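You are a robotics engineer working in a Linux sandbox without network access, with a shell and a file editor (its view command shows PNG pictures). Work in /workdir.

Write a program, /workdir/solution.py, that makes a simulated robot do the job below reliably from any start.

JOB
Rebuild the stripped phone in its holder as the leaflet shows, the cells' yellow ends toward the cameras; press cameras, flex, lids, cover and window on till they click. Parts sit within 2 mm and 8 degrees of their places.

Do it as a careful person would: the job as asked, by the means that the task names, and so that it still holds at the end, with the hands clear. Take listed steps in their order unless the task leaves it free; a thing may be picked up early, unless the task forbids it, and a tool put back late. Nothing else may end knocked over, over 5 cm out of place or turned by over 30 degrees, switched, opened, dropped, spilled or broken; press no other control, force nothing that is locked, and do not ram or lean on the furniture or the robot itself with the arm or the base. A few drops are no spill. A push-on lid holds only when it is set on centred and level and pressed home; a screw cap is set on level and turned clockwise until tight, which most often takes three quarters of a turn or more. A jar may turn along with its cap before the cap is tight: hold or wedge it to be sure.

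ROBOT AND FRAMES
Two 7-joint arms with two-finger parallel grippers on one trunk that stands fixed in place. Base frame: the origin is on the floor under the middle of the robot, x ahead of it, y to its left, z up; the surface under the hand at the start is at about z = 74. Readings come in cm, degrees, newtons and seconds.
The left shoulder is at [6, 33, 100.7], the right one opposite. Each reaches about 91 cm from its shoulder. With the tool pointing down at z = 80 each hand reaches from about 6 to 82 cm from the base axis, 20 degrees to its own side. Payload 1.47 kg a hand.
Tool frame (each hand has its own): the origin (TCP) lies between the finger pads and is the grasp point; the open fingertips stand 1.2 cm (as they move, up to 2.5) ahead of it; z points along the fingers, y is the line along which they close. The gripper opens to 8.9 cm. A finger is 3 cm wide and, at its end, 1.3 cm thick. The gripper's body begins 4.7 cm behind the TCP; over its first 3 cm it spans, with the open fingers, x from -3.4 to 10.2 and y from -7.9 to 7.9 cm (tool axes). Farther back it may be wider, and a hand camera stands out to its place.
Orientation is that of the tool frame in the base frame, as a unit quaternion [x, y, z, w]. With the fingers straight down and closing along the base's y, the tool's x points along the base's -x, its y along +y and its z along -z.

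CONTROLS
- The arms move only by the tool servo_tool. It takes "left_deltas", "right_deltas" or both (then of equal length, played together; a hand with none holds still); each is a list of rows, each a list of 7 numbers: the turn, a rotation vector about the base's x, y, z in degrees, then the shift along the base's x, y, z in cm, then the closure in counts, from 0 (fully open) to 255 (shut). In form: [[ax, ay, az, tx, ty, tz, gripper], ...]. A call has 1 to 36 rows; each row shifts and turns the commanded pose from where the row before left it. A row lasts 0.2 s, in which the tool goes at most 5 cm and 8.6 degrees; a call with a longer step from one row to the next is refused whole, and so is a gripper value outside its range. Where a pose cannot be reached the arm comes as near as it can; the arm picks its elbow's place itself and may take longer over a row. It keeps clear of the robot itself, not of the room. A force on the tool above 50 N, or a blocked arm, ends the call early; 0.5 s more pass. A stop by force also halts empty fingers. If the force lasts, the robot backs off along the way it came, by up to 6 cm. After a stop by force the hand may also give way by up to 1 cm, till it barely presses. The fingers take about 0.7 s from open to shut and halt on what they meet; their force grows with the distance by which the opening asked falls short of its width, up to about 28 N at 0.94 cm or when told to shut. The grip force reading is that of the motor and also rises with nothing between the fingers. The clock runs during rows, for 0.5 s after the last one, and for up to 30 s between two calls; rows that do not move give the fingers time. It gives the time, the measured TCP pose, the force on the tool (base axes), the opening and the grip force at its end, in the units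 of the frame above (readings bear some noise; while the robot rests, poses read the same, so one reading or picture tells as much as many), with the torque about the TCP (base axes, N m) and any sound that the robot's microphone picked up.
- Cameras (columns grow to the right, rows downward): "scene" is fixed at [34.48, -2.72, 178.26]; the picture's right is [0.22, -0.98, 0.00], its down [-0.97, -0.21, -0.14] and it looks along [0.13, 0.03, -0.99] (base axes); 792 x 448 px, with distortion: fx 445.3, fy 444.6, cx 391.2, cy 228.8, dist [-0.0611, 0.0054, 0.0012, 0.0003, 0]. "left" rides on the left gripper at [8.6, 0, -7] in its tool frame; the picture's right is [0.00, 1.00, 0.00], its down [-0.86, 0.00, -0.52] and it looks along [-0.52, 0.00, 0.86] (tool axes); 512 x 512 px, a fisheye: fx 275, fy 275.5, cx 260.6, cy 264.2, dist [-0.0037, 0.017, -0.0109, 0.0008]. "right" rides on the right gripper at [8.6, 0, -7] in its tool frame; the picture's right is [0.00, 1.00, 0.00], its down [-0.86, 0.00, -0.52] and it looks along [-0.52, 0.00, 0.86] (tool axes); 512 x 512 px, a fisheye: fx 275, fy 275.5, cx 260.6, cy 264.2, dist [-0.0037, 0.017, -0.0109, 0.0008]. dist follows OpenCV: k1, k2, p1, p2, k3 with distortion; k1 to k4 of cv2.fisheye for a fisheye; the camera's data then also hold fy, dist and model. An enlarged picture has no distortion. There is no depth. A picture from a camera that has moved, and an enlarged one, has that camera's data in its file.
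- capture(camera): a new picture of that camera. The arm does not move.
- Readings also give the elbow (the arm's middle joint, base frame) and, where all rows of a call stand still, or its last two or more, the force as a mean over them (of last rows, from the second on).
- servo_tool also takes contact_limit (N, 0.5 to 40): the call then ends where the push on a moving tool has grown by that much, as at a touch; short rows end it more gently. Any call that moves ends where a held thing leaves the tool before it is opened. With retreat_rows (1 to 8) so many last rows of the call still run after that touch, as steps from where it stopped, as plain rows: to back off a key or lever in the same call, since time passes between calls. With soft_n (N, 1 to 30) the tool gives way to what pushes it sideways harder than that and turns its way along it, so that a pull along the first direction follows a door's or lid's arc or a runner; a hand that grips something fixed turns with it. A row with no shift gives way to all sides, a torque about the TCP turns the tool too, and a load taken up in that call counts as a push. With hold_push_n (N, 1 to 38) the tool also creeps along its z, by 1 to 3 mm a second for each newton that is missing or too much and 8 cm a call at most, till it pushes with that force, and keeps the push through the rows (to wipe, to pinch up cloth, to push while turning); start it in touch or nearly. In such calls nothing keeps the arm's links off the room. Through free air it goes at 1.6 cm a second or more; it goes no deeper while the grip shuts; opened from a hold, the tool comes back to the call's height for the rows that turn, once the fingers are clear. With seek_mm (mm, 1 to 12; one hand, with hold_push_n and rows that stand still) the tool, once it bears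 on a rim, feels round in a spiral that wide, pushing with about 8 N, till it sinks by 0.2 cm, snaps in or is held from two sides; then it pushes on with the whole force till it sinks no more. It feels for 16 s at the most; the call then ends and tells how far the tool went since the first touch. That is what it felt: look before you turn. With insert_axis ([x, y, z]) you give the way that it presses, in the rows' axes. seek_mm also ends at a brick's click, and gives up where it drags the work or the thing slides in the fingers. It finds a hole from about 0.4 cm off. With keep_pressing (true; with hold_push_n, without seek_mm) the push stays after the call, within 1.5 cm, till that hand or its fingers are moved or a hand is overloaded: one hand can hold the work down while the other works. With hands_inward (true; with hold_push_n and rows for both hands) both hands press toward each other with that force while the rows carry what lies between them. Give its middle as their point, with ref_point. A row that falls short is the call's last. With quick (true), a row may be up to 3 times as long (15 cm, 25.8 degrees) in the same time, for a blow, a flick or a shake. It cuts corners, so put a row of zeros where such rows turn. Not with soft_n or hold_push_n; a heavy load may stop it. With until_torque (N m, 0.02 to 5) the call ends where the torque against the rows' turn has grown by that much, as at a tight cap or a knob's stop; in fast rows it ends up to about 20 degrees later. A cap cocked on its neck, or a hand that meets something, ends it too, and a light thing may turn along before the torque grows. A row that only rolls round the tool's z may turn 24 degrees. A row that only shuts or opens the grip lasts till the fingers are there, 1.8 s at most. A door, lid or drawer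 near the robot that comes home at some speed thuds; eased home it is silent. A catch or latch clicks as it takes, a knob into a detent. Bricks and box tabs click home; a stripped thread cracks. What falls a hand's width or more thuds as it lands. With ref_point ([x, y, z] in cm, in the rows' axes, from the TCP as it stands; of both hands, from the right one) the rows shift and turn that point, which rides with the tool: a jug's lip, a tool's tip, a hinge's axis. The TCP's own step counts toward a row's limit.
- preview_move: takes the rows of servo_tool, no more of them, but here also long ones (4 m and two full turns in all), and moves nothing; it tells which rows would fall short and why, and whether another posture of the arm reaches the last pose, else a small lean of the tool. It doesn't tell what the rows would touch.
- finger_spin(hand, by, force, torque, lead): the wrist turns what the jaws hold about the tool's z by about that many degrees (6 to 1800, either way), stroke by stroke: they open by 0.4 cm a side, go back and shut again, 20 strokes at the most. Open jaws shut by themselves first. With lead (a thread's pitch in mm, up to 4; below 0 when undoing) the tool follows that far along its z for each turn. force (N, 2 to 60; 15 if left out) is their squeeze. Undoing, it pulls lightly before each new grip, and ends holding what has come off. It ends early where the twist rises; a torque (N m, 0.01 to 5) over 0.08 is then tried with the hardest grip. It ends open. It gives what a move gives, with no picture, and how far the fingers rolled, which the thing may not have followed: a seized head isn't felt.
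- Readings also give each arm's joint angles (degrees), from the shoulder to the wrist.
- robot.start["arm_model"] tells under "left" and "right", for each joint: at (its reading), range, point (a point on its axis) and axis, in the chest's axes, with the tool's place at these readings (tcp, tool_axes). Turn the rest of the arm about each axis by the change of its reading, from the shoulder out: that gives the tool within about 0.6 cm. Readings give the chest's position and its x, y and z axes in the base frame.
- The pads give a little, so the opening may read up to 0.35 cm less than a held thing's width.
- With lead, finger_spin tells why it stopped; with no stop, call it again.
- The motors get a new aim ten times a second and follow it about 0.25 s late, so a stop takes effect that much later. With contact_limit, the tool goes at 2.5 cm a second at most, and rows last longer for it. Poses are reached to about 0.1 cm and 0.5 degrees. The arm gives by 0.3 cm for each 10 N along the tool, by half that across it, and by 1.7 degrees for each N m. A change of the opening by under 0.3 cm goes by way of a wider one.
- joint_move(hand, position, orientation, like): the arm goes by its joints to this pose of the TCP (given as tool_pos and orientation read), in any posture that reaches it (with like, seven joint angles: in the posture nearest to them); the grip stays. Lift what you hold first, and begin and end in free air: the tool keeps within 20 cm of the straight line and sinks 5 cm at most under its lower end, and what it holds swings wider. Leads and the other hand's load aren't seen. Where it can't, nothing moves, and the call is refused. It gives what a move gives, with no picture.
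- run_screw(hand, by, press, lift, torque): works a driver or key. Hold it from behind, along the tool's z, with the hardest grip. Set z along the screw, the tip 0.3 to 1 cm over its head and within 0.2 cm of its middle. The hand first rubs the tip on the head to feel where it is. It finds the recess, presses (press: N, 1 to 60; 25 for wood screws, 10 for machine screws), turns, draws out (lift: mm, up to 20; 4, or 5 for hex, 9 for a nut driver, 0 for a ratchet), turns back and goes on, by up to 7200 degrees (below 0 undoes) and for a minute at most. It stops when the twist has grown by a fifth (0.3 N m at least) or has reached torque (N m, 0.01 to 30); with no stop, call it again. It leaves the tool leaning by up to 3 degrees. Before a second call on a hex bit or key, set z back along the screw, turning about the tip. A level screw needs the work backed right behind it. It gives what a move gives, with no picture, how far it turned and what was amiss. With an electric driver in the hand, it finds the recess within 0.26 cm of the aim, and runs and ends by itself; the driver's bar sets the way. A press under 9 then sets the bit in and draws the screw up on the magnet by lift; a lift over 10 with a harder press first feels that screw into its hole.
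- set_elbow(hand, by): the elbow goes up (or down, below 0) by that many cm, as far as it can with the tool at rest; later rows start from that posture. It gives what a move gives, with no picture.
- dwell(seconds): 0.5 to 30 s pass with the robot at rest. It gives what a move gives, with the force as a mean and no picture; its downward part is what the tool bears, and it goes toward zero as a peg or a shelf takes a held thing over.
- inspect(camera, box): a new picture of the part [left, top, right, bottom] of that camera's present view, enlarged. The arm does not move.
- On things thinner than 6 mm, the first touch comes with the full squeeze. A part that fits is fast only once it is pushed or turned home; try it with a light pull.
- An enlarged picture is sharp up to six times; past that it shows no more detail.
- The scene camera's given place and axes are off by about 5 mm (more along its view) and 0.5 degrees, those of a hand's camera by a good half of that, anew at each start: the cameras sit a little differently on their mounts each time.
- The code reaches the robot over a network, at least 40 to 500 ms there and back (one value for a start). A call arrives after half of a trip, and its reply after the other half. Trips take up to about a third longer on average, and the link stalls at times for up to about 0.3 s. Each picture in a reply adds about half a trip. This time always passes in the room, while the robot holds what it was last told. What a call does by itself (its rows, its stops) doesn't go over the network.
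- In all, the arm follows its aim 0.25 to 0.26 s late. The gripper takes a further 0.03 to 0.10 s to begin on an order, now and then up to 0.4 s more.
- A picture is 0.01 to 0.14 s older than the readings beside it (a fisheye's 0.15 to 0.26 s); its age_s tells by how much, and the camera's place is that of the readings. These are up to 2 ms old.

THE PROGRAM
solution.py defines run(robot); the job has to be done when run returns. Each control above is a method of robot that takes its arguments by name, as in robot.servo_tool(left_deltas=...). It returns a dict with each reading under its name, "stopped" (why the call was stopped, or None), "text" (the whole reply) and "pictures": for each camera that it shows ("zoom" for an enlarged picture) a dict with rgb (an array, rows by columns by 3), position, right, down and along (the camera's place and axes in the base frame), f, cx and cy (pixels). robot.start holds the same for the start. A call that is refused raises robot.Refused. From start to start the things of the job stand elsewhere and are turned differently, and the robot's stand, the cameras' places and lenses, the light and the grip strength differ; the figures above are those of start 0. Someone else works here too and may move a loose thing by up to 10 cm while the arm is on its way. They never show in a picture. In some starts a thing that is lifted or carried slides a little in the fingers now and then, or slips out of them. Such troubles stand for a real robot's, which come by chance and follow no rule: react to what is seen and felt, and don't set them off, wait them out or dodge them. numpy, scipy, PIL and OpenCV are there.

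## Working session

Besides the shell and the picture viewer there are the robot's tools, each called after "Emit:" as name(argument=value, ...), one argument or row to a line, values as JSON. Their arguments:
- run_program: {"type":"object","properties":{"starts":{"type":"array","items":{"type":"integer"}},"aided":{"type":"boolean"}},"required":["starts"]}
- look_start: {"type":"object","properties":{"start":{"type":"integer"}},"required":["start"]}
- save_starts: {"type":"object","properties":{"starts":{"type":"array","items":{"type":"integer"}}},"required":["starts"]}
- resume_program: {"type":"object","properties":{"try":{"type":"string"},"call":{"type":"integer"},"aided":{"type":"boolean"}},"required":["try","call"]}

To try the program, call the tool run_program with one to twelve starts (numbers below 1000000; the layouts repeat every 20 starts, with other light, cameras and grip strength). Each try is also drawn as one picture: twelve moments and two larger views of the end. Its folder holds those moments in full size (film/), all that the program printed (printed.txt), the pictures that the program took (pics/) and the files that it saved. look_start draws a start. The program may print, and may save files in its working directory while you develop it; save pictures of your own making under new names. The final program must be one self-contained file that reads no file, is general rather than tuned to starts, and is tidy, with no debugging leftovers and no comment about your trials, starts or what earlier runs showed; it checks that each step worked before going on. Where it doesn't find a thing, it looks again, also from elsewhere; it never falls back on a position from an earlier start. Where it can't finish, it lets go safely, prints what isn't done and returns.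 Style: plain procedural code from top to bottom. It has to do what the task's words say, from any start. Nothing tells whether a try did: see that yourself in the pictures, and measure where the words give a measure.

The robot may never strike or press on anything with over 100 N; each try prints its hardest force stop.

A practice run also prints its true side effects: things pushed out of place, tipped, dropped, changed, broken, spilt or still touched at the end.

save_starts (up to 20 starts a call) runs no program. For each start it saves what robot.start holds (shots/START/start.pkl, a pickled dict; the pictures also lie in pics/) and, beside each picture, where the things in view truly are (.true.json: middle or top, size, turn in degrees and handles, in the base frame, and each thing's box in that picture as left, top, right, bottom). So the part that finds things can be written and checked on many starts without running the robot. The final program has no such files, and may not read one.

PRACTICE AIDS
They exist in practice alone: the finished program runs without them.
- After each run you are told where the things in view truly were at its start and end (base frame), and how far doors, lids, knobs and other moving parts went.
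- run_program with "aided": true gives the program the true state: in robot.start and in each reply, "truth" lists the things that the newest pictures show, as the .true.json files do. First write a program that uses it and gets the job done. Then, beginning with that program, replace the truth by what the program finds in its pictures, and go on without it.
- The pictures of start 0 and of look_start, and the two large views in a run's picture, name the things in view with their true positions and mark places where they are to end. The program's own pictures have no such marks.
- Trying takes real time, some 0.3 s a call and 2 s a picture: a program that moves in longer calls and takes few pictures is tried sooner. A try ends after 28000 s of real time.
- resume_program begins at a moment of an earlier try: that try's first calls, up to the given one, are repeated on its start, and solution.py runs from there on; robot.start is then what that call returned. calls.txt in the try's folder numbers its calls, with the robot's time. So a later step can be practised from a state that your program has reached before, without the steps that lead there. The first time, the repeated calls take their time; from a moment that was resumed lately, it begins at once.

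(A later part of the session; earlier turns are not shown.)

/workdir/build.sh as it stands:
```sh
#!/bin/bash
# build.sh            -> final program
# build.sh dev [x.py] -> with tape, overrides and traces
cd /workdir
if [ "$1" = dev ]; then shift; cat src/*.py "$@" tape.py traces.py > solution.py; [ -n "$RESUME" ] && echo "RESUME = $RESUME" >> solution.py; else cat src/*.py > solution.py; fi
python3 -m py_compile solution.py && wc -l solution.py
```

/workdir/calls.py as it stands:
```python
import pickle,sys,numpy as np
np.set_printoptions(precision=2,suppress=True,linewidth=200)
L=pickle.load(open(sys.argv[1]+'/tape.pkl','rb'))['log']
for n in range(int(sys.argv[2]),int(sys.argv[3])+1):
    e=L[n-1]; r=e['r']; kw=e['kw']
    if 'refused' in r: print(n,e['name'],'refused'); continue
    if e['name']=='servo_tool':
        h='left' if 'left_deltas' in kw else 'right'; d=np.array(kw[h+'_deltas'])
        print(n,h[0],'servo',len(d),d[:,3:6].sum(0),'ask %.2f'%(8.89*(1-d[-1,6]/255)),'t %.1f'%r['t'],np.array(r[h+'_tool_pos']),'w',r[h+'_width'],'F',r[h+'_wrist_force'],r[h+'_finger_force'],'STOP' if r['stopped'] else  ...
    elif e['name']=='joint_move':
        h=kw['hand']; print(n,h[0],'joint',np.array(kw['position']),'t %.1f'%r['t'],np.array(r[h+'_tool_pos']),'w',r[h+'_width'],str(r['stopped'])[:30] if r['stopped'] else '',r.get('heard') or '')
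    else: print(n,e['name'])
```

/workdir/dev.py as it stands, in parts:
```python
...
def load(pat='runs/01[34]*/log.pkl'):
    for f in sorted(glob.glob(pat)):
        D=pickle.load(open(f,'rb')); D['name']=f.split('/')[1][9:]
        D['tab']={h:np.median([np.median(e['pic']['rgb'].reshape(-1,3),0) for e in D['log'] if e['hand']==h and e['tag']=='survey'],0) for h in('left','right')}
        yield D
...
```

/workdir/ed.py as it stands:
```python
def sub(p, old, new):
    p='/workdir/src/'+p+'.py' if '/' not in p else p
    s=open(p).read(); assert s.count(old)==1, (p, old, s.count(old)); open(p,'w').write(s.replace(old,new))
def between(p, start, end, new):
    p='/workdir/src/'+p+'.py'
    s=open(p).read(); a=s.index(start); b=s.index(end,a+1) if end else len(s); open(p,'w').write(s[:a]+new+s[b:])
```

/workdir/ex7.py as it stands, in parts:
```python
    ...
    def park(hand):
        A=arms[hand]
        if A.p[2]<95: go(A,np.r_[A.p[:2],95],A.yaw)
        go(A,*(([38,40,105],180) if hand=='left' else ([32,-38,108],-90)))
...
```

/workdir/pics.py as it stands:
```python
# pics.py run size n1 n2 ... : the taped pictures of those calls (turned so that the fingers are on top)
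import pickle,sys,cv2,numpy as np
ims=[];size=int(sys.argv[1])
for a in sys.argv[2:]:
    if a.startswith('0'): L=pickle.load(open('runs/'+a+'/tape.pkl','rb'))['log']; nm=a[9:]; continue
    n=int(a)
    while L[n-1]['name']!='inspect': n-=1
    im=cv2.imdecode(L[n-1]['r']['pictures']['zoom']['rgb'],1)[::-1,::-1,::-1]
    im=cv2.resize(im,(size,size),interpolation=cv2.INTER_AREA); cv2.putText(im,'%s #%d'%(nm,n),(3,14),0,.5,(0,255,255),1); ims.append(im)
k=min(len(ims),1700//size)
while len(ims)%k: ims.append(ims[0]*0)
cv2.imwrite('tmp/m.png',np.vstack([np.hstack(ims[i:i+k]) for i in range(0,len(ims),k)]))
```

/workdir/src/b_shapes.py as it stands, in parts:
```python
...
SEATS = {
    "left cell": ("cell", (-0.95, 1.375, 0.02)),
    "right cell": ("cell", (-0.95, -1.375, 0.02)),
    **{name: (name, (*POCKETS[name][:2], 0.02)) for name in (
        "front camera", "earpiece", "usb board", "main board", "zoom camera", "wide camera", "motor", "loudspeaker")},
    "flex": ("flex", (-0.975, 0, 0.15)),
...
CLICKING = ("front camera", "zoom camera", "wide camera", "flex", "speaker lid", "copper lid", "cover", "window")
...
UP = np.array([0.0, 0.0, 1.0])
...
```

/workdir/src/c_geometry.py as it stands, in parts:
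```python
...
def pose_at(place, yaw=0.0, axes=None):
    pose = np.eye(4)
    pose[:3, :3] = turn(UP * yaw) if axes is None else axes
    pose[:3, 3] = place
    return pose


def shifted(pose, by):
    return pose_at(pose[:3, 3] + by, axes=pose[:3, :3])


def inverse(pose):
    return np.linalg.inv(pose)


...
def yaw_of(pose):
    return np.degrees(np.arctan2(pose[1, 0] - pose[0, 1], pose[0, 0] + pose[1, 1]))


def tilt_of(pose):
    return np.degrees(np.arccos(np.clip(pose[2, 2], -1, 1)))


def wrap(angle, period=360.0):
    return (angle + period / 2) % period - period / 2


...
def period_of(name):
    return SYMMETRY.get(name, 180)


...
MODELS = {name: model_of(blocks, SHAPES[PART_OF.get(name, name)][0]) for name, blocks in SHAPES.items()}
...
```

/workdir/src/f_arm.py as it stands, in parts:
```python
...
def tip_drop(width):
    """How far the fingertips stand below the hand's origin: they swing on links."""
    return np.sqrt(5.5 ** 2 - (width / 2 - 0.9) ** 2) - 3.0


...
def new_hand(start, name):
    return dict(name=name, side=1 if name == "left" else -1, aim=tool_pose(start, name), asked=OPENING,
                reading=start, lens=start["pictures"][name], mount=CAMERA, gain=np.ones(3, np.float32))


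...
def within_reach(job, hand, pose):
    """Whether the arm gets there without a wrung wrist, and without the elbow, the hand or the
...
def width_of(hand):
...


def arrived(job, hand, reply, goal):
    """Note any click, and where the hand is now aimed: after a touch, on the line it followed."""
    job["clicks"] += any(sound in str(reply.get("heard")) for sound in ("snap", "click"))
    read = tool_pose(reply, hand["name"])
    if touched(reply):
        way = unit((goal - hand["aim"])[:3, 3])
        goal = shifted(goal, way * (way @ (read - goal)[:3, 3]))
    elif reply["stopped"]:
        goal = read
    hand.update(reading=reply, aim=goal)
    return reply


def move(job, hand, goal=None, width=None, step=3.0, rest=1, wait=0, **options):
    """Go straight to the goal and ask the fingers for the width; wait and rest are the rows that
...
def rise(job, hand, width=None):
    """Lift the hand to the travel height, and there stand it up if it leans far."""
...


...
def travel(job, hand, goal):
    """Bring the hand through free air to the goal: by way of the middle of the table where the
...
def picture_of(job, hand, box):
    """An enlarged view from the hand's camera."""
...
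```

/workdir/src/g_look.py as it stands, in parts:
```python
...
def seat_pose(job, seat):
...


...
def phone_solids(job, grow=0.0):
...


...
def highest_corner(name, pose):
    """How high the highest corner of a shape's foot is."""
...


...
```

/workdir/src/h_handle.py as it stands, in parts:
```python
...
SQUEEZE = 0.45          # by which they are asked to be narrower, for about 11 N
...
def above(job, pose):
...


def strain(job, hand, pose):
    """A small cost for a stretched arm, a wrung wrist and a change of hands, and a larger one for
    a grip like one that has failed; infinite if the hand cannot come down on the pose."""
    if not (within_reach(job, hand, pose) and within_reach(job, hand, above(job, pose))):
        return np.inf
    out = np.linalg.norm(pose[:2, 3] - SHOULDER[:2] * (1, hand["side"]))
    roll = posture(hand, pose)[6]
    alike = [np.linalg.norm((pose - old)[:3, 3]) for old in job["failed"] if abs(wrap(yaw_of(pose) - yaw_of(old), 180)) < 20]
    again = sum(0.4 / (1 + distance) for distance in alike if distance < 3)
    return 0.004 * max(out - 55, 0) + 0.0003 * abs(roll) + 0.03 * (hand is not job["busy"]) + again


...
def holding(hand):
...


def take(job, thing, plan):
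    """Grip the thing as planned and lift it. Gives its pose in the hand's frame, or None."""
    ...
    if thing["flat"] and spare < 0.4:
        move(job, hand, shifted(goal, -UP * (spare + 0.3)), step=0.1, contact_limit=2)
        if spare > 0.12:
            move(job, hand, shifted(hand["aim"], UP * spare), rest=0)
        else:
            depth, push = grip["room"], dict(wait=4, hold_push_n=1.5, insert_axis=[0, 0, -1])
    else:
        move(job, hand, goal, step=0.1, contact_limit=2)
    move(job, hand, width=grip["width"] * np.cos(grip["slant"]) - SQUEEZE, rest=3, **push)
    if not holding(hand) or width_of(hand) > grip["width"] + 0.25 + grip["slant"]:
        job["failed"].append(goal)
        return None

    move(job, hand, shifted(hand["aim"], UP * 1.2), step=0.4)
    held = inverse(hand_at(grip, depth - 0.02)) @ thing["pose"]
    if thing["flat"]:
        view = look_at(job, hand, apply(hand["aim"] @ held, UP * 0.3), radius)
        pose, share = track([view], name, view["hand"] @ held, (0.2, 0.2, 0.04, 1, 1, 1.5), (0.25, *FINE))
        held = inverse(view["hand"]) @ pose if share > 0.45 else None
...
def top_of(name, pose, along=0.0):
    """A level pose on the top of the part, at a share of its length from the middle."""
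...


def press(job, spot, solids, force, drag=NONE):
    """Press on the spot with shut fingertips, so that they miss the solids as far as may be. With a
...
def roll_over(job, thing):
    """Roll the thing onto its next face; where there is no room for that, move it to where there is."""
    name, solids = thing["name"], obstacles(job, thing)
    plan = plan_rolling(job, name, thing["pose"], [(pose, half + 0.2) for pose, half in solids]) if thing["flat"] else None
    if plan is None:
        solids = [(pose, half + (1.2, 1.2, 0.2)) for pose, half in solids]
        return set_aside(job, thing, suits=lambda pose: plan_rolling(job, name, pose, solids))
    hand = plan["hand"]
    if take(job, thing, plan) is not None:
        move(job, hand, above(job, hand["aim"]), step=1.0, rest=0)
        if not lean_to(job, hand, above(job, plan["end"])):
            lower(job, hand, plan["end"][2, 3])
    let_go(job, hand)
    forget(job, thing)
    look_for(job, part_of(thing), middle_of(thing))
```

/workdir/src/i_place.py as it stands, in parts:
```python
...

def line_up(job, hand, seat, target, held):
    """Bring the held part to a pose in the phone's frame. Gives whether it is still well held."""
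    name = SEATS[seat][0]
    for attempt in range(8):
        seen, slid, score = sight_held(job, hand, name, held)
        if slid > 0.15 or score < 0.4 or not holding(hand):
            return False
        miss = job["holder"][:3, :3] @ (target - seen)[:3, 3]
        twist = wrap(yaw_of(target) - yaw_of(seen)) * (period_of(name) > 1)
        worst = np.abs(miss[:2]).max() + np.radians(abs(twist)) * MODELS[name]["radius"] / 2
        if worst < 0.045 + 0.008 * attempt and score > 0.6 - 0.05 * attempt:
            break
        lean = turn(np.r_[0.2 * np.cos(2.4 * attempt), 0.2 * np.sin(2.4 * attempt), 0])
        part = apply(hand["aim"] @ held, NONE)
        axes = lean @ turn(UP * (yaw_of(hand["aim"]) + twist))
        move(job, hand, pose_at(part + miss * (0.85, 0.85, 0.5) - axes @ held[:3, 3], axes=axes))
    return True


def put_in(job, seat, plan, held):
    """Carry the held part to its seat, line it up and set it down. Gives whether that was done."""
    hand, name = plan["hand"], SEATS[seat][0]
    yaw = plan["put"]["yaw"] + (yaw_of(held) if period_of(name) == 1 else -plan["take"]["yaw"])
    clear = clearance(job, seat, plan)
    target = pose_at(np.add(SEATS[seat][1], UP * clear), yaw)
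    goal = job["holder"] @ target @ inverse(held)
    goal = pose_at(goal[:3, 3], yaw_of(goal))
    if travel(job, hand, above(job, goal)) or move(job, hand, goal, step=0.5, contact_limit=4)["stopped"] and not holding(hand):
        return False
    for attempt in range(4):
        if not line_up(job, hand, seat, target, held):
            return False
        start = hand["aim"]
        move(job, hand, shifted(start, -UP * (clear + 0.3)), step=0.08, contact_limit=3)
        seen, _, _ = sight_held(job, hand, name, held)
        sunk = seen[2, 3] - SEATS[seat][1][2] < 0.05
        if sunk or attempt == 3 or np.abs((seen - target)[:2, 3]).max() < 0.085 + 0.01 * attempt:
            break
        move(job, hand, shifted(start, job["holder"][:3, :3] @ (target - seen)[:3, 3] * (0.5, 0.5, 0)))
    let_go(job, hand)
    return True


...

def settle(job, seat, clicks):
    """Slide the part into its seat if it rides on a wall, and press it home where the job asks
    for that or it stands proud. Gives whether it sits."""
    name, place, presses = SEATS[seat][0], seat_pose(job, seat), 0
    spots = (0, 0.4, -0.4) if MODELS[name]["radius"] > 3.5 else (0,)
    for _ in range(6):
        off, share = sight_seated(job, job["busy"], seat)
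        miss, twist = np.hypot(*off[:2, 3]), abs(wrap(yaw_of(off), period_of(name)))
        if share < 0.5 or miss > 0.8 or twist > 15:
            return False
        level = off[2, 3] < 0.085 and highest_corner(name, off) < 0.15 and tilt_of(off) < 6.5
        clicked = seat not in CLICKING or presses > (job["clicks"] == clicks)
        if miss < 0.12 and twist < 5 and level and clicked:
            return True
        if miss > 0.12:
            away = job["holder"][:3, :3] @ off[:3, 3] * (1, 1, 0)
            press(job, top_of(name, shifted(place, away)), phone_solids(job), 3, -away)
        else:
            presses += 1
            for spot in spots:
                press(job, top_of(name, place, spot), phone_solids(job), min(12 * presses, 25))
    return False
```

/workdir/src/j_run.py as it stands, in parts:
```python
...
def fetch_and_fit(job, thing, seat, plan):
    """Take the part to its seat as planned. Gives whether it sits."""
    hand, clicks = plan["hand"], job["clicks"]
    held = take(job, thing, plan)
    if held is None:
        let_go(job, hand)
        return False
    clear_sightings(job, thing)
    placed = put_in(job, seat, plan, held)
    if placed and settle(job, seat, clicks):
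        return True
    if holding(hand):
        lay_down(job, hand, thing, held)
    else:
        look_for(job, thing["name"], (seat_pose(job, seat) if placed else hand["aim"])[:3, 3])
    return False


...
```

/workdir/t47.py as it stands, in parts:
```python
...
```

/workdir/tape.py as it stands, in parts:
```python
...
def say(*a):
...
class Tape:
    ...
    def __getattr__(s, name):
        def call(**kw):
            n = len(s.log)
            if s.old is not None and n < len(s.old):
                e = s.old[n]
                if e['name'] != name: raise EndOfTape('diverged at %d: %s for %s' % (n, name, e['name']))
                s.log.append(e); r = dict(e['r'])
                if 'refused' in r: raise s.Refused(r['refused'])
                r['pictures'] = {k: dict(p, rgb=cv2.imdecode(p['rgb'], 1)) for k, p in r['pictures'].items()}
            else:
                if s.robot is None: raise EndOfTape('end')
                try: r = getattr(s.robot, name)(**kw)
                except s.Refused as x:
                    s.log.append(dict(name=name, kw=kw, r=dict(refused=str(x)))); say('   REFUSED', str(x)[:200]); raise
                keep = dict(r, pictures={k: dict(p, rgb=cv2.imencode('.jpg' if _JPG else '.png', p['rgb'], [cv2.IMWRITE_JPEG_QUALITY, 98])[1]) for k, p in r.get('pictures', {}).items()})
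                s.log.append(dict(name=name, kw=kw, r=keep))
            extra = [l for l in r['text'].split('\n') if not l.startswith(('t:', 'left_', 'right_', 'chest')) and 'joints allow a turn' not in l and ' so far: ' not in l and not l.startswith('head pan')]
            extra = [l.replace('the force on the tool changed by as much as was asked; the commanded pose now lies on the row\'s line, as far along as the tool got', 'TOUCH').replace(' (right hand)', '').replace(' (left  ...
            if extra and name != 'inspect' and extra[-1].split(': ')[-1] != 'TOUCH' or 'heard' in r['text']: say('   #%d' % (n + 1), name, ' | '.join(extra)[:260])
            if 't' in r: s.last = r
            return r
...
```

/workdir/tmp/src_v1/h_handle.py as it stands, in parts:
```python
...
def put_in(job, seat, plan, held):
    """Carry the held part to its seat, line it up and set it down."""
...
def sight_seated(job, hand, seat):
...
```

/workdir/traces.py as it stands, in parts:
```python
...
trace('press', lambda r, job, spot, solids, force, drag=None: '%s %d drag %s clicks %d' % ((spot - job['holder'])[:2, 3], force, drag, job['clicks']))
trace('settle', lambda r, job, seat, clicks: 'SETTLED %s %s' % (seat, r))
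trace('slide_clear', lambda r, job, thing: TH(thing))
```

```bash
cd /workdir && python3 - <<'E'
import pickle
L=pickle.load(open('runs/021_start8/tape.pkl','rb'))['log']
print({(e['name'],repr(e['r'].get('heard'))) for e in L})
from ed import *
sub('f_arm','''    """Note any click, and where the hand is now aimed: after a touch, on the line it followed."""
    job["clicks"] += any(sound in str(reply.get("heard")) for sound in ("snap", "click"))
''','''    """Count the clicks, less the pops that undo them, and note where the hand is now aimed: after
    a touch, on the line it followed."""
    heard = str(reply.get("heard"))
    job["clicks"] += heard.count("snap") + heard.count("click") - heard.count("pop")
''')
sub('i_place','''def line_up(job, hand, seat, target, held):
    """Bring the held part to a pose in the phone's frame. Gives whether it is still well held."""
    name = SEATS[seat][0]
    for attempt in range(8):
        seen,''','''def clicked(job, seat):
    return seat in CLICKING and job["clicks"] > 0


def line_up(job, hand, seat, target, held):
    """Bring the held part to a pose in the phone's frame. Gives whether it is still well held."""
    name = SEATS[seat][0]
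    for attempt in range(8):
        if clicked(job, seat):
            break
        seen,''')
sub('i_place','''step=0.08, contact_limit=3)
        seen, _, _ =''','''step=0.08, contact_limit=3)
        if clicked(job, seat):
            break
        seen, _, _ =''')
between('i_place','def settle(',None,'''def settle(job, seat):
    """Slide the part into its seat if it rides on a wall, and press it home where the job asks
    for that or it stands proud. Gives whether it sits; a part that clicks must have been heard to."""
    name, place, presses = SEATS[seat][0], seat_pose(job, seat), 0
    spots = (0, 0.4, -0.4) if MODELS[name]["radius"] > 3.5 else (0,)
    for _ in range(6):
        if not clicked(job, seat):
            off, share = sight_seated(job, job["busy"], seat)
            miss, twist = np.hypot(*off[:2, 3]), abs(wrap(yaw_of(off), period_of(name)))
            if share < 0.5 or miss > 0.8 or twist > 15:
                return False
            level = off[2, 3] < 0.085 and highest_corner(name, off) < 0.15 and tilt_of(off) < 6.5
            if seat not in CLICKING and miss < 0.12 and twist < 5 and level:
                return True
            if miss > 0.12:
                away = job["holder"][:3, :3] @ off[:3, 3] * (1, 1, 0)
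                press(job, top_of(name, shifted(place, away)), phone_solids(job), 3, -away)
                continue
        presses += 1
        for spot in spots:
            press(job, top_of(name, place, spot), phone_solids(job), min(12 * presses, 25))
        if clicked(job, seat):
            return True
    return False
''')
sub('j_run','''    hand, clicks = plan["hand"], job["clicks"]
    held = take(job, thing, plan)
''','''    hand = plan["hand"]
    held = take(job, thing, plan)
''')
sub('j_run','''    placed = put_in(job, seat, plan, held)
    if placed and settle(job, seat, clicks):''','''    job["clicks"] = 0
    placed = put_in(job, seat, plan, held)
    if placed and settle(job, seat):''')
sub('/workdir/traces.py',"lambda r, job, seat, clicks:","lambda r, job, seat:")
sub('/workdir/tape.py',"say('   REFUSED', str(x)[:200]); raise","say('   #%d REFUSED' % (n + 1), name, str(x)[:100], kw.get('hand'), np.round(kw.get('position', 0), 1), np.round(kw.get('like', 0))); raise")
E
cat src/c_geometry.py | sed -n 1,240p
```

```text
{('servo_tool', 'None'), ('inspect', 'None'), ('servo_tool', "'snap'"), ('joint_move', 'None')}
# ---------------------------------------------------------------------------------------------
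# Geometry
# ---------------------------------------------------------------------------------------------

def turn(vector):
    """The rotation matrix of a rotation vector in degrees."""
    return Rotation.from_rotvec(np.asarray(vector, float), degrees=True).as_matrix()


def turn_of(matrix):
    return Rotation.from_matrix(matrix[:3, :3]).as_rotvec(degrees=True)


def pose_at(place, yaw=0.0, axes=None):
    pose = np.eye(4)
    pose[:3, :3] = turn(UP * yaw) if axes is None else axes
    pose[:3, 3] = place
    return pose


def shifted(pose, by):
    return pose_at(pose[:3, 3] + by, axes=pose[:3, :3])


def inverse(pose):
    return np.linalg.inv(pose)


def apply(pose, points):
    return np.asarray(points, float) @ pose[:3, :3].T + pose[:3, 3]


def yaw_of(pose):
    return np.degrees(np.arctan2(pose[1, 0] - pose[0, 1], pose[0, 0] + pose[1, 1]))


def tilt_of(pose):
    return np.degrees(np.arccos(np.clip(pose[2, 2], -1, 1)))


def wrap(angle, period=360.0):
    return (angle + period / 2) % period - period / 2


def unit(vectors):
    return vectors / (np.linalg.norm(vectors, axis=-1, keepdims=True) + 1e-12)


def outline(length, width, radius, step):
    """Points round a rectangle with rounded corners, each with its outward normal."""
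    for k in range(4):
        out = turn(UP * 90 * k)[:, 0]
        along = np.cross(UP, out)
        reach, run = (length / 2, width / 2 - radius) if k % 2 == 0 else (width / 2, length / 2 - radius)
        count = int(round(2 * run / step))
        for i in range(count):
            yield out * reach + along * run * ((2 * i + 1) / count - 1), out
        count = int(round(radius * np.pi / 2 / step))
        for i in range(count):
            normal = turn(UP * 90 * (i + 0.5) / count) @ out
            yield out * (reach - radius) + along * run + normal * radius, normal


def depth_in(block, points):
    """How far each point lies inside the block's outline; below zero outside it."""
    x, y, length, width, radius = block[:5]
    over = np.abs(np.asarray(points)[..., :2] - (x, y)) - (length / 2 - radius, width / 2 - radius)
    return radius - np.linalg.norm(np.maximum(over, 0), axis=-1) - np.minimum(over.max(-1), 0)


def edges_of(blocks, step):
    """Samples of a shape's edges, as an array [sample, field, xyz]. The fields: the point, its
    tangent, its outward normal, a face that must look toward the camera for the edge to show, one
    that must look away, and the change of colour outward where that is known."""
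    rows = []
    for index, (x, y, length, width, radius, foot, top, colour) in enumerate(blocks):
        middle = np.array([x, y, 0.0])
        for point, out in outline(length, width, radius, min(step, max(length, width) / 3)):
            point, along = point + middle, np.cross(UP, out)
            under = [b for b in blocks[:index] if depth_in(b, point + 0.02 * out) > 0]
            change = NONE
            if foot == top and not under:
                continue
            if foot == top and colour and {colour, under[-1][7]} & {"black", "glass", "green", "blue"}:
                change = unit(np.subtract(COLOURS[under[-1][7]][0], COLOURS[colour][0]))
            rows.append([point + UP * top, along, out, UP, NONE, change])
            if top - foot > 0.2:
                rows.append([point + UP * foot, along, out, out, NONE, NONE])
        if top - foot > 0.2 and radius == 0:
            for sx, sy in ((1, 1), (1, -1), (-1, 1), (-1, -1)):
                a, b = np.array([sx, 0.0, 0.0]), np.array([0.0, sy, 0.0])
                corner = middle + a * length / 2 + b * width / 2
                for z in np.arange(foot + step / 2, top, step):
                    rows.append([corner + UP * z, UP, b, a, b, NONE])
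                    rows.append([corner + UP * z, UP, a, b, a, NONE])
    return np.array(rows)


def wall_edges(pocket):
    """Where the dark walls of an empty pocket meet its bright floor, seen from any side."""
    x, y, length, width = pocket
    darker = -unit(np.ones(3))
    rows = []
    for point, out in outline(length, width, 0, 0.2):
        along = np.cross(UP, out)
        if abs(point @ along) > abs(along @ (length, width, 0)) / 2 - 0.15:
            continue
        point = point + (x, y, 0)
        lead = UP * WALL_LEAD - out * (WALL_TOP - WALL_UPRIGHT)
        rows.append([point, along, out, -out, NONE, darker])
        rows.append([point + UP * WALL_UPRIGHT, along, out, lead, -out, darker])
        rows.append([point + UP * WALL_TOP + out * WALL_LEAD, along, out, UP, lead, darker])
    return np.array(rows)


def moved_edges(edges, pose):
    edges = edges.copy()
    edges[:, :5] = edges[:, :5] @ pose[:3, :3].T
    edges[:, 0] += pose[:3, 3]
    return edges


def solids_of(blocks, pose, grow=0.0):
    """The blocks that have a height, as boxes: each a pose and half sizes."""
    return [(pose @ pose_at((x, y, (foot + top) / 2)),
             np.array([length - 0.6 * radius, width - 0.6 * radius, top - foot]) / 2 + grow)
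            for x, y, length, width, radius, foot, top, _ in blocks if top > foot]


def passage(solid, points, rays):
    """Where the ray from each point enters the box and where it leaves, in lengths of the ray."""
    pose, half = solid
    start, rays = (points - pose[:3, 3]) @ pose[:3, :3], rays @ pose[:3, :3] + 1e-9
    low, high = (-half - start) / rays, (half - start) / rays
    return np.minimum(low, high).max(-1), np.maximum(low, high).min(-1)


def hidden(points, eye, solids):
    """Which of the points lie behind one of the boxes as seen from the eye."""
    behind = np.zeros(len(points), bool)
    for solid in solids:
        enter, leave = passage(solid, points, eye - points)
        behind |= np.maximum(enter, 0) < leave
    return behind


def top_under(points, solids, table):
    """The height of the highest box, or else of the table, at all the points together."""
    points = points * (1, 1, 0)
    middle = points.mean(0)
    spread_, top = np.linalg.norm(points - middle, axis=1).max(), table
    for pose, half in solids:
        if np.linalg.norm(pose[:2, 3] - middle[:2]) < spread_ + np.linalg.norm(half):
            enter, leave = passage((pose, half), points, UP)
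            top = leave[enter < leave].max(initial=top)
    return top


def grid(xs, ys):
    return np.array([(x, y, 0.0) for x in xs for y in ys])


def spots_of(blocks, size):
    """Points well inside the patches of a shape's upper side, and the colour of each."""
    points, colours = [], []
    for index, block in enumerate(blocks):
        x, y, length, width, _, _, top, colour = block
        share = np.linspace(-0.5, 0.5, 25)
        grid = np.array([(x + a * length, y + b * width, top) for a in share for b in share])
        over = [other for k, other in enumerate(blocks) if (other[6], k) > (top, index)]
        room = np.min([depth_in(block, grid)] + [-depth_in(other, grid) for other in over], axis=0)
        grid = grid[room >= min(0.75 * room.max(), size / 12)]
        if colour in (None, "ring") or room.max() < (0.045 if index else 0):
            continue
        chosen = [grid[0]]
        while len(chosen) < 20:
            gaps = np.linalg.norm(grid[:, None] - chosen, axis=2).min(1)
            if gaps.max() < size / 10:
                break
            chosen.append(grid[gaps.argmax()])
        points += chosen
        colours += [list(COLOURS).index(colour)] * len(chosen)
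    return np.array(points), np.array(colours)


def model_of(blocks, body):
    """What the search needs of a shape, sampled as finely as suits the upright body."""
    size = min(np.sqrt(body[2] * body[3]), 5.0)
    points, colours = spots_of(blocks, size)
    return dict(blocks=blocks, size=size, radius=np.hypot(*blocks[0][2:4]) / 2,
                height=max(b[6] for b in blocks), edges=edges_of(blocks, min(size / 10, 0.3)),
                spots=points, colours=colours)


def wheel_edges(thickness, diameter):
    """The edges of a disc that stands on its rim."""
    face = edges_of([(0, 0, diameter, diameter, diameter / 2, -thickness / 2, thickness / 2, None)], 0.11)
    rows = [[out * diameter / 2 + UP * z, UP, out, turn(UP * way) @ out, turn(-UP * way) @ out, NONE]
            for out in turn(np.arange(0, 360, 20)[:, None] * UP)[:, 0] for way in (10, -10) for z in (-0.15, -0.05, 0.05, 0.15)]
    edges = np.concatenate([face, moved_edges(face, pose_at(NONE, axes=turn((180, 0, 0)))), rows])
    return moved_edges(edges, pose_at(UP * diameter / 2, axes=turn((0, 90, 0))))


def period_of(name):
    return SYMMETRY.get(name, 180)


def turned_shape(blocks, axes):
    """The solid blocks of a shape as they stand once it is turned onto another face."""
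    solid = [block for block in blocks if block[6] > block[5]]
    middles = np.array([(x, y, (foot + top) / 2) for x, y, _, _, _, foot, top, _ in solid]) @ axes.T
    sizes = np.abs(np.array([(length, width, top - foot) for _, _, length, width, _, foot, top, _ in solid]) @ axes.T)
    middles -= (*middles[0, :2], (middles - sizes / 2)[:, 2].min())
    return [(x, y, length, width, block[4] * round(abs(axes[2, 2])), z - height / 2, z + height / 2, block[7])
            for block, (x, y, z), (length, width, height) in zip(solid, middles.round(3), sizes.round(3))]


def fallen_shapes(part):
    """The shapes of a part as it may lie after a fall, by their names."""
    shapes = {part + " upside down": turned_shape(SHAPES[part], turn((180, 0, 0))) + UNDERSIDES.get(part, [])}
    for yaw, face in ((0, "end"), (90, "side"))[period_of(part) <= 90:]:
        shapes[f"{part} on its {face}"] = turned_shape(SHAPES[part], turn((0, -90, 0)) @ turn(UP * yaw))
    return {name: blocks for name, blocks in shapes.items() if blocks[0][6] < 2.5}


FALLEN = {part: fallen_shapes(part) for part, _ in SEATS.values()}
SHAPES.update(shape for shapes in FALLEN.values() for shape in shapes.items())
PART_OF = {name: part for part, shapes in FALLEN.items() for name in (part, *shapes)}
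MODELS = {name: model_of(blocks, SHAPES[PART_OF.get(name, name)][0]) for name, blocks in SHAPES.items()}
MODELS["motor on its side"]["edges"] = wheel_edges(*SHAPES["motor on its side"][0][2:4])
WALLS = {seat: wall_edges(pocket) for seat, pocket in POCKETS.items()}
FLOOR_EDGES = edges_of(SHAPES["holder"][3:], 0.15)
HOLDER_EDGES = np.concatenate([edges_of(SHAPES["holder"][:3], 0.5), FLOOR_EDGES])
MODELS["holder"]["edges"] = np.concatenate([MODELS["holder"]["edges"], *WALLS.values()])
```

```bash
cd /workdir && ./build.sh dev && cat > exp8.py <<'E'

# let chosen parts fall over the phone, once each, to practise finding them again
_put_in, _dropped = put_in, set()
def put_in(job, seat, plan, held):
    start = job['robot'].start
    key = int(abs(start['left_joint angles'][0]) * 10 + abs(start['left_joint angles'][1]) * 10 + abs(start['right_joint angles'][0]) * 10)
    k = list(SEATS).index(seat)
    if (k + key) % 3 or seat in _dropped:
        return _put_in(job, seat, plan, held)
    _dropped.add(seat)
    rng = np.random.default_rng(key + k)
    hand, name = plan["hand"], SEATS[seat][0]
    yaw = plan["put"]["yaw"] + (yaw_of(held) if period_of(name) == 1 else -plan["take"]["yaw"])
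    goal = job["holder"] @ pose_at(np.add(SEATS[seat][1], 0) * (0.5, 0.5, 1) + (rng.uniform(-4, 4), rng.uniform(-4, 4), 0), yaw + rng.uniform(-30, 30)) @ inverse(held)
    goal = above(job, pose_at(goal[:3, 3], yaw_of(goal)))
    if not within_reach(job, hand, goal) or travel(job, hand, goal):
        return _put_in(job, seat, plan, held)
    move(job, hand, width=width_of(hand) + 0.5, rest=4)
    say('#%d DROP' % len(_T.log), seat, (goal @ held - job['holder'])[:2, 3])
    return False
E
```

```text
1991 solution.py
```

Emit:
run_program(
  starts=[46,79],
  aided=true,
)

```text
start 46: the program ran to its end; ended at 1002 s after 632 calls; force stops 0; side effects: none; picture: runs/027_start46/film.png
truly, at the start (base frame, cm): battery cell middle [41.3, 19.5, 74.3], turned 40.0 degrees; battery cell middle [52.9, 5.0, 74.3], turned 4.0 degrees; earpiece middle [47.9, 7.9, 74.3], turned -76.0 degrees; main board middle [48.8, 13.5, 74.3], turned 176.0 degrees; usb board middle [41.9, -22.5, 74.3], turned 170.0 degrees; loudspeaker middle [51.9, -24.1, 74.3], turned -114.0 degrees; vibration motor middle [64.5, -14.8, 74.3], turned -37.0 degrees; front camera middle [46.5, 3.1, 74.3], turned -178.0 degrees; wide camera middle [36.9, -0.1, 74.4], turned -124.0 degrees; zoom camera middle [51.2, 17.0, 74.4], turned 177.0 degrees; flex bridge middle [58.9, -26.9, 74.3], turned 114.0 degrees; copper shield lid middle [50.7, 25.7, 74.2], turned -58.0 degrees; speaker lid middle [52.1, -7.6, 74.8], turned 178.0 degrees; teal back cover middle [38.6, -35.3, 74.5], turned -39.0 degrees; camera window middle [62.7, 7.4, 74.2], turned -59.0 degrees; end guide middle [44.2, 32.5, 75.1], turned -88.0 degrees
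truly, at the end (base frame, cm): battery cell middle [42.5, -8.6, 76.9], turned -90.0 degrees; battery cell middle [42.5, -11.4, 76.9], turned -90.0 degrees; earpiece middle [49.1, -10.2, 76.9], turned -90.0 degrees; main board middle [47.0, -10.9, 76.9], turned -90.0 degrees; usb board middle [38.4, -9.9, 76.9], turned -90.0 degrees; loudspeaker middle [38.5, -11.9, 76.9], turned -90.0 degrees; wide camera middle [48.8, -8.2, 77.0], turned 90.0 degrees; zoom camera middle [47.1, -8.2, 77.0], turned 1.0 degrees; flex bridge middle [42.5, -10.0, 77.1], turned 90.0 degrees; copper shield lid middle [47.2, -11.2, 77.1], turned -91.0 degrees; speaker lid middle [38.5, -11.9, 77.1], turned -90.0 degrees; teal back cover middle [43.5, -10.0, 77.1], turned -90.0 degrees; camera window middle [47.9, -8.1, 77.6], turned -90.0 degrees; laminating mould middle [38.0, 52.5, 76.6], turned -90.0 degrees; bare display middle [56.3, 60.5, 75.2], turned -88.0 degrees; cover glass middle [56.3, 51.5, 75.2], turned -92.0 degrees
cpu 128 calls 632 t 1002

start 79: the program ran to its end; ended at 1084 s after 669 calls; force stops 0; side effects: none; picture: runs/027_start79/film.png
truly, at the start (base frame, cm): battery cell middle [24.2, 0.8, 74.3], turned -164.0 degrees; battery cell middle [37.8, 10.4, 74.3], turned -74.0 degrees; earpiece middle [45.8, 16.6, 74.3], turned 43.0 degrees; main board middle [28.8, 16.2, 74.3], turned 164.0 degrees; usb board middle [41.0, -17.1, 74.3], turned -108.0 degrees; loudspeaker middle [48.1, 7.2, 74.3], turned 22.0 degrees; vibration motor middle [47.4, -11.6, 74.3], turned 62.0 degrees; front camera middle [28.2, 8.8, 74.3], turned -159.0 degrees; wide camera middle [29.8, -16.7, 74.4], turned -103.0 degrees; zoom camera middle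 [62.5, -2.8, 74.4], turned 134.0 degrees; flex bridge middle [43.3, -24.0, 74.3], turned -30.0 degrees; copper shield lid middle [38.6, -9.5, 75.4], turned 159.0 degrees; speaker lid middle [24.4, 4.5, 74.5], turned -110.0 degrees; teal back cover middle [40.5, -37.8, 74.5], turned 80.0 degrees; camera window middle [36.1, 1.2, 74.9], turned -46.0 degrees; thumb nut middle [53.0, 32.7, 74.8], turned 90.0 degrees
truly, at the end (base frame, cm): battery cell middle [37.5, -3.6, 76.9], turned -90.0 degrees; battery cell middle [37.6, -6.4, 76.9], turned -90.0 degrees; earpiece middle [44.1, -5.2, 76.9], turned -91.0 degrees; main board middle [42.0, -5.9, 76.9], turned -90.0 degrees; usb board middle [33.4, -4.8, 76.9], turned -90.0 degrees; loudspeaker middle [33.5, -6.9, 76.9], turned 90.0 degrees; vibration motor middle [33.3, -3.0, 76.9], turned 106.0 degrees; front camera middle [44.1, -7.0, 76.9], turned 89.0 degrees; wide camera middle [43.8, -3.2, 77.0], turned 177.0 degrees; zoom camera middle [42.1, -3.2, 77.0], turned 95.0 degrees; flex bridge middle [37.5, -5.0, 77.1], turned -90.0 degrees; copper shield lid middle [42.2, -6.2, 77.1], turned 90.0 degrees; speaker lid middle [33.5, -6.9, 77.1], turned -90.0 degrees; teal back cover middle [38.5, -5.0, 77.1], turned -90.0 degrees; camera window middle [43.0, -3.2, 77.6], turned 90.0 degrees; laminating mould middle [33.0, 57.5, 76.6], turned -90.0 degrees
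cpu 153 calls 669 t 1084
```

```bash
cd /workdir && python3 summ.py 027; grep -h REFUSED runs/027*/trace.txt | cut -c1-200; grep -h "take .*None w" runs/027*/trace.txt | cut -c1-200; python3 t47.py 027 | cut -c1-100
```

```text
027_start46 ok 15 cpu 128 calls 632 t 1002 |  #84 aside speaker; #243 takefail main; #422 slip; #426 search flex; #426 aside flex; #625 drag [4.33
027_start79 ok 15 cpu 153 calls 669 t 1084 |  #98 aside copper; #109 drag [-2.43; #132 aside speaker; #155 aside window; #382 drag [3.26; refused; refused
   #482 REFUSED joint_move it found no way there; nothing moved left [ 43.4 -23.9  81.6] [ 57.  52.   0.  64.  -0.  64. -63.]
   #483 REFUSED joint_move it found no way there; nothing moved left [ 41.1 -20.5  84.6] [ 57.  40.   0.  80.  -0.  60. -63.]
#243 take main board right take 0 put 0 off -0.25 w 1.9 room 0.40/0.35 depth 0.40 gap 0.04 lean 0 slant 0 => None w 2.37
left cell {'.': 2}
right cell {'.': 2}
front camera {'.sP': 2}
earpiece {'.': 2}
usb board {'.': 2}
main board {'.': 2}
zoom camera {'sP': 1, '.sDP': 1}
wide camera {'.sP': 2}
motor {'.': 2}
loudspeaker {'.': 2}
flex {'.sPPP': 2}
speaker lid {'.sP': 2}
copper lid {'.sP': 2}
cover {'.sPPP': 2}
window {'.sDP': 1, '.sP': 1}
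```

```bash
cd /workdir && cat > exp9.py <<'E'

def run(robot):
    hands = [new_hand(robot.start, name) for name in ("right", "left")]
    job = dict(robot=robot, hands=hands, busy=None, holder=pose_at((43.5,-10,76.6)), filled=[], loose=[], lost=set(), failed=[], clicks=0)
    right, left = hands
    park(job, right)
    travel(job, left, pose_at((38.5,22,94),0)); picture_of(job,left,(60,60,450,450))
    for yaw, w, off in ((222.4,5.9,0),(42.4,5.9,0),(222.4,5.9,-.5),(222.4,5.9,.5),(132.4,2.9,0),(312.4,2.9,0)):
        goal = pose_at((38.5,25.2,74+tip_drop(w)),yaw) @ pose_at((off,0,0))
        if not within_reach(job,left,goal): say('no reach',yaw); continue
        travel(job,left,above(job,goal)); move(job,left,width=w,rest=0)
        r=move(job,left,shifted(goal,UP*1.05),step=.5,contact_limit=5); say(yaw,w,off,'first',np.round(left['aim'][2,3]-goal[2,3],2),r['left_wrist_force'],bool(r['stopped']), r['left_joint angles'])
        picture_of(job,left,(60,60,450,450))
        r=move(job,left,shifted(goal,-UP*.3),step=.1,contact_limit=2); say('   second',np.round(left['aim'][2,3]-goal[2,3],2),r['left_wrist_force'],bool(r['stopped']))
        rise(job,left)
E
./build.sh dev exp9.py
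```

```text
2006 solution.py
```

Emit:
run_program(
  starts=[46],
  aided=true,
)

```text
start 46: the program ran to its end; ended at 78 s after 45 calls; force stops 0; side effects: none; picture: runs/028_start46/film.png
truly, at the start (base frame, cm): battery cell middle [41.3, 19.5, 74.3], turned 40.0 degrees; battery cell middle [52.9, 5.0, 74.3], turned 4.0 degrees; earpiece middle [47.9, 7.9, 74.3], turned -76.0 degrees; main board middle [48.8, 13.5, 74.3], turned 176.0 degrees; usb board middle [41.9, -22.5, 74.3], turned 170.0 degrees; loudspeaker middle [51.9, -24.1, 74.3], turned -114.0 degrees; vibration motor middle [64.5, -14.8, 74.3], turned -37.0 degrees; front camera middle [46.5, 3.1, 74.3], turned -178.0 degrees; wide camera middle [36.9, -0.1, 74.4], turned -124.0 degrees; zoom camera middle [51.2, 17.0, 74.4], turned 177.0 degrees; flex bridge middle [58.9, -26.9, 74.3], turned 114.0 degrees; copper shield lid middle [50.7, 25.7, 74.2], turned -58.0 degrees; speaker lid middle [52.1, -7.6, 74.8], turned 178.0 degrees; teal back cover middle [38.6, -35.3, 74.5], turned -39.0 degrees; camera window middle [62.7, 7.4, 74.2], turned -59.0 degrees; end guide middle [44.2, 32.5, 75.1], turned -88.0 degrees
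truly, at the end (base frame, cm): battery cell middle [41.3, 19.4, 74.3], turned 40.0 degrees; battery cell middle [52.9, 5.0, 74.3], turned 4.0 degrees; earpiece middle [47.9, 7.9, 74.3], turned -76.0 degrees; main board middle [48.8, 13.5, 74.3], turned 176.0 degrees; usb board middle [41.9, -22.5, 74.3], turned 170.0 degrees; loudspeaker middle [51.9, -24.1, 74.3], turned -114.0 degrees; vibration motor middle [64.5, -14.8, 74.3], turned -37.0 degrees; wide camera middle [36.9, -0.1, 74.4], turned -124.0 degrees; zoom camera middle [51.2, 17.0, 74.4], turned 177.0 degrees; flex bridge middle [58.9, -26.9, 74.3], turned 114.0 degrees; copper shield lid middle [50.7, 25.7, 74.2], turned -58.0 degrees; speaker lid middle [52.1, -7.6, 74.8], turned 178.0 degrees; teal back cover middle [38.6, -35.3, 74.5], turned -39.0 degrees; camera window middle [62.7, 7.4, 74.2], turned -59.0 degrees; end guide middle [38.1, 32.5, 75.1], turned -94.0 degrees; end guide middle [44.2, 32.5, 75.1], turned -88.0 degrees
cpu 0 calls 45 t 78
```

```bash
cd /workdir && cat runs/028_start46/trace.txt | cut -c1-200; python3 pics.py 560 028_start46 4 12 ; python3 calls.py runs/028_start46 1 14
```

```text
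222.4 5.9 0 first 2.2 [-0.7, -0.5, 0.7] True [14.4, -3.0, -0.9, 156.6, -0.2, 26.7, 56.1]
   second 2.21 [0.3, 0.0, 1.1] True
42.4 5.9 0 first 2.25 [-0.2, -0.2, 1.8] True [15.0, -2.8, -1.7, 156.3, 0.0, 26.7, -124.3]
   second 2.26 [0.6, 1.0, 0.4] True
222.4 5.9 -0.5 first 2.28 [-0.6, -0.1, 1.3] True [11.6, -2.7, 1.2, 156.3, 0.0, 26.3, 55.1]
   second 2.29 [0.0, 0.0, 1.1] True
222.4 5.9 0.5 first 1.05 [0.2, -1.4, -0.8] False [12.0, -1.3, 2.3, 157.4, 0.2, 23.9, 56.5]
   second 0.54 [-0.9, 0.3, 0.5] True
132.4 2.9 0 first 1.05 [1.1, 1.0, 0.2] False [14.3, -1.6, -0.8, 157.0, 0.0, 24.4, -34.1]
   second 0.04 [0.0, 0.3, 0.1] True
312.4 2.9 0 first 1.05 [-0.5, 0.5, -0.7] False [11.0, -1.4, 2.6, 156.6, -0.1, 25.1, 145.9]
   second -0.0 [0.0, 0.0, 0.3] True
cpu 0 calls 45 t 78
1 r joint [ 45. -34. 104.] t 2.0 [ 45.05 -34.02 103.98] w 8.88  
2 l joint [38.5 22.  94. ] t 3.4 [38.44 22.02 93.93] w 8.9  
3 inspect
4 l joint [42.32 16.24 94.  ] t 5.5 [42.23 16.26 94.07] w 8.9  
5 l joint [42.32 16.24 81.6 ] t 11.5 [42.25 16.27 81.55] w 8.9  
6 l joint [38.5 25.2 81.6] t 13.4 [38.59 25.07 81.59] w 8.9  
7 l servo 1 [0. 0. 0.] ask 5.90 t 15.3 [38.51 25.16 81.7 ] w 5.88 F [0.0, 0.0, 0.4] 0.1  
8 l servo 10 [ 0.    0.   -4.45] ask 5.90 t 17.7 [38.49 25.21 78.3 ] w 5.94 F [-0.7, -0.5, 0.7] 0.5 STOP 
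9 inspect
10 l servo 26 [ 0.   0.  -2.5] ask 5.90 t 19.2 [38.51 25.21 78.31] w 5.89 F [0.3, 0.0, 1.1] 0.1 STOP 
11 l servo 2 [0.   0.   3.29] ask 5.90 t 20.2 [38.51 25.35 81.67] w 5.89 F [0.3, -0.1, -0.5] 0.0  
12 l joint [42.32 16.24 81.6 ] t 22.1 [42.26 16.36 81.57] w 5.89  
13 l joint [38.5 25.2 81.6] t 27.4 [38.52 25.24 81.59] w 5.89  
14 l servo 1 [0. 0. 0.] ask 5.90 t 28.3 [38.51 25.24 81.59] w 5.89 F [0.0, -0.8, -0.1] 0.0  
```

```bash
cd /workdir && python3 pics.py 560 028_start46 3 9 ; python3 - <<'E'
import json,glob
for s in (6,16):
    for f in sorted(glob.glob('/workdir/shots/%d/**/*scene*.true.json'%s,recursive=True))[:1]:
        T=json.load(open(f))
        T=T if isinstance(T,list) else T.get('things',T)
        for t in T:
            if t['centre'][1]>27: print(s,{k:v for k,v in t.items() if k not in('box',)})
E
```

```text
6 {'name': 'end guide', 'centre': [38.0, 32.6, 75.1], 'size': [7.4, 2.8, 2.2], 'yaw': -94.0, 'tilt': 0, 'foot_top_z': [74.0, 76.2]}
16 {'name': 'thumb nut', 'centre': [53.0, 37.7, 74.8], 'size': [3.0, 3.0, 1.6], 'yaw': 90.0, 'tilt': 0, 'foot_top_z': [74.0, 75.6]}
```

View /workdir/tmp/m.png

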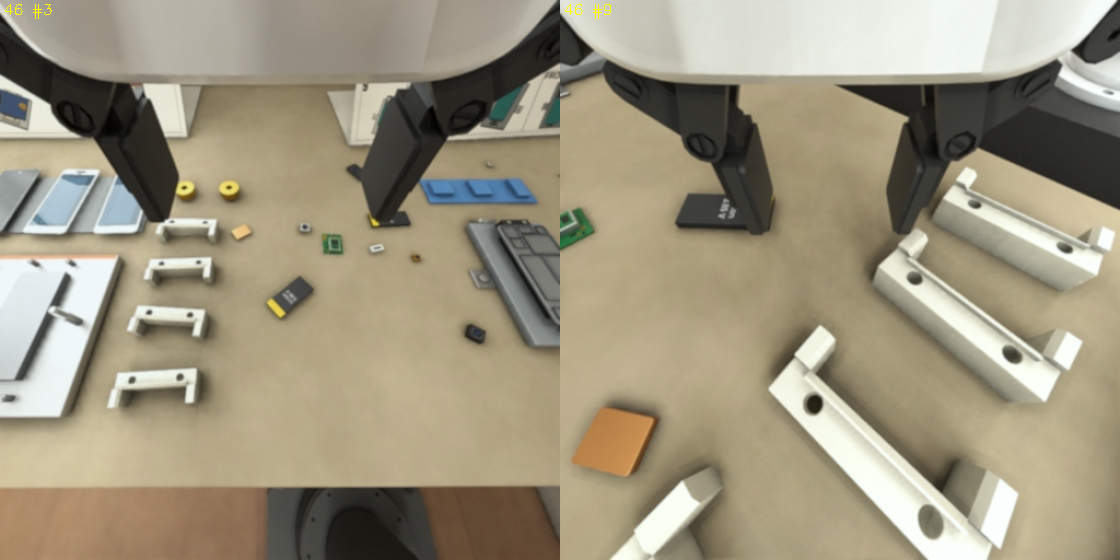

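```bash
cd /workdir && python3 - <<'E'
from ed import *
sub('h_handle','''    move(job, hand, width=grip["width"] * np.cos(grip["slant"]) - SQUEEZE, rest=3, **push)
    if not holding(hand) or width_of(hand) > grip["width"] + 0.25 + grip["slant"]:
''','''    blocked = hand["aim"][2, 3] > goal[2, 3] + depth + 0.2
    if not blocked:
        move(job, hand, width=grip["width"] * np.cos(grip["slant"]) - SQUEEZE, rest=3, **push)
    if blocked or not holding(hand) or width_of(hand) > grip["width"] + 0.25 + grip["slant"]:
''')
sub('h_handle','''    """A small cost for a stretched arm, a wrung wrist and a change of hands, and a larger one for
    a grip like one that has failed; infinite if the hand cannot come down on the pose."""''','''    """A small cost for a stretched arm, a wrung wrist and a change of hands, and a larger one for
    the left arm near the right and for a grip like one that has failed; infinite if the hand
    cannot come down on the pose."""''')
sub('h_handle','''    return 0.004 * max(out - 55, 0) + 0.0003 * abs(roll) + 0.03 * (hand is not job["busy"]) + again
''','''    across = max(-18 - pose[1, 3], 0) * (hand["side"] > 0)
    return 0.004 * max(out - 55, 0) + 0.0003 * abs(roll) + 0.03 * (hand is not job["busy"]) + 0.1 * across + again
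''')
E
./build.sh dev exp8.py
```

```text
2015 solution.py
```

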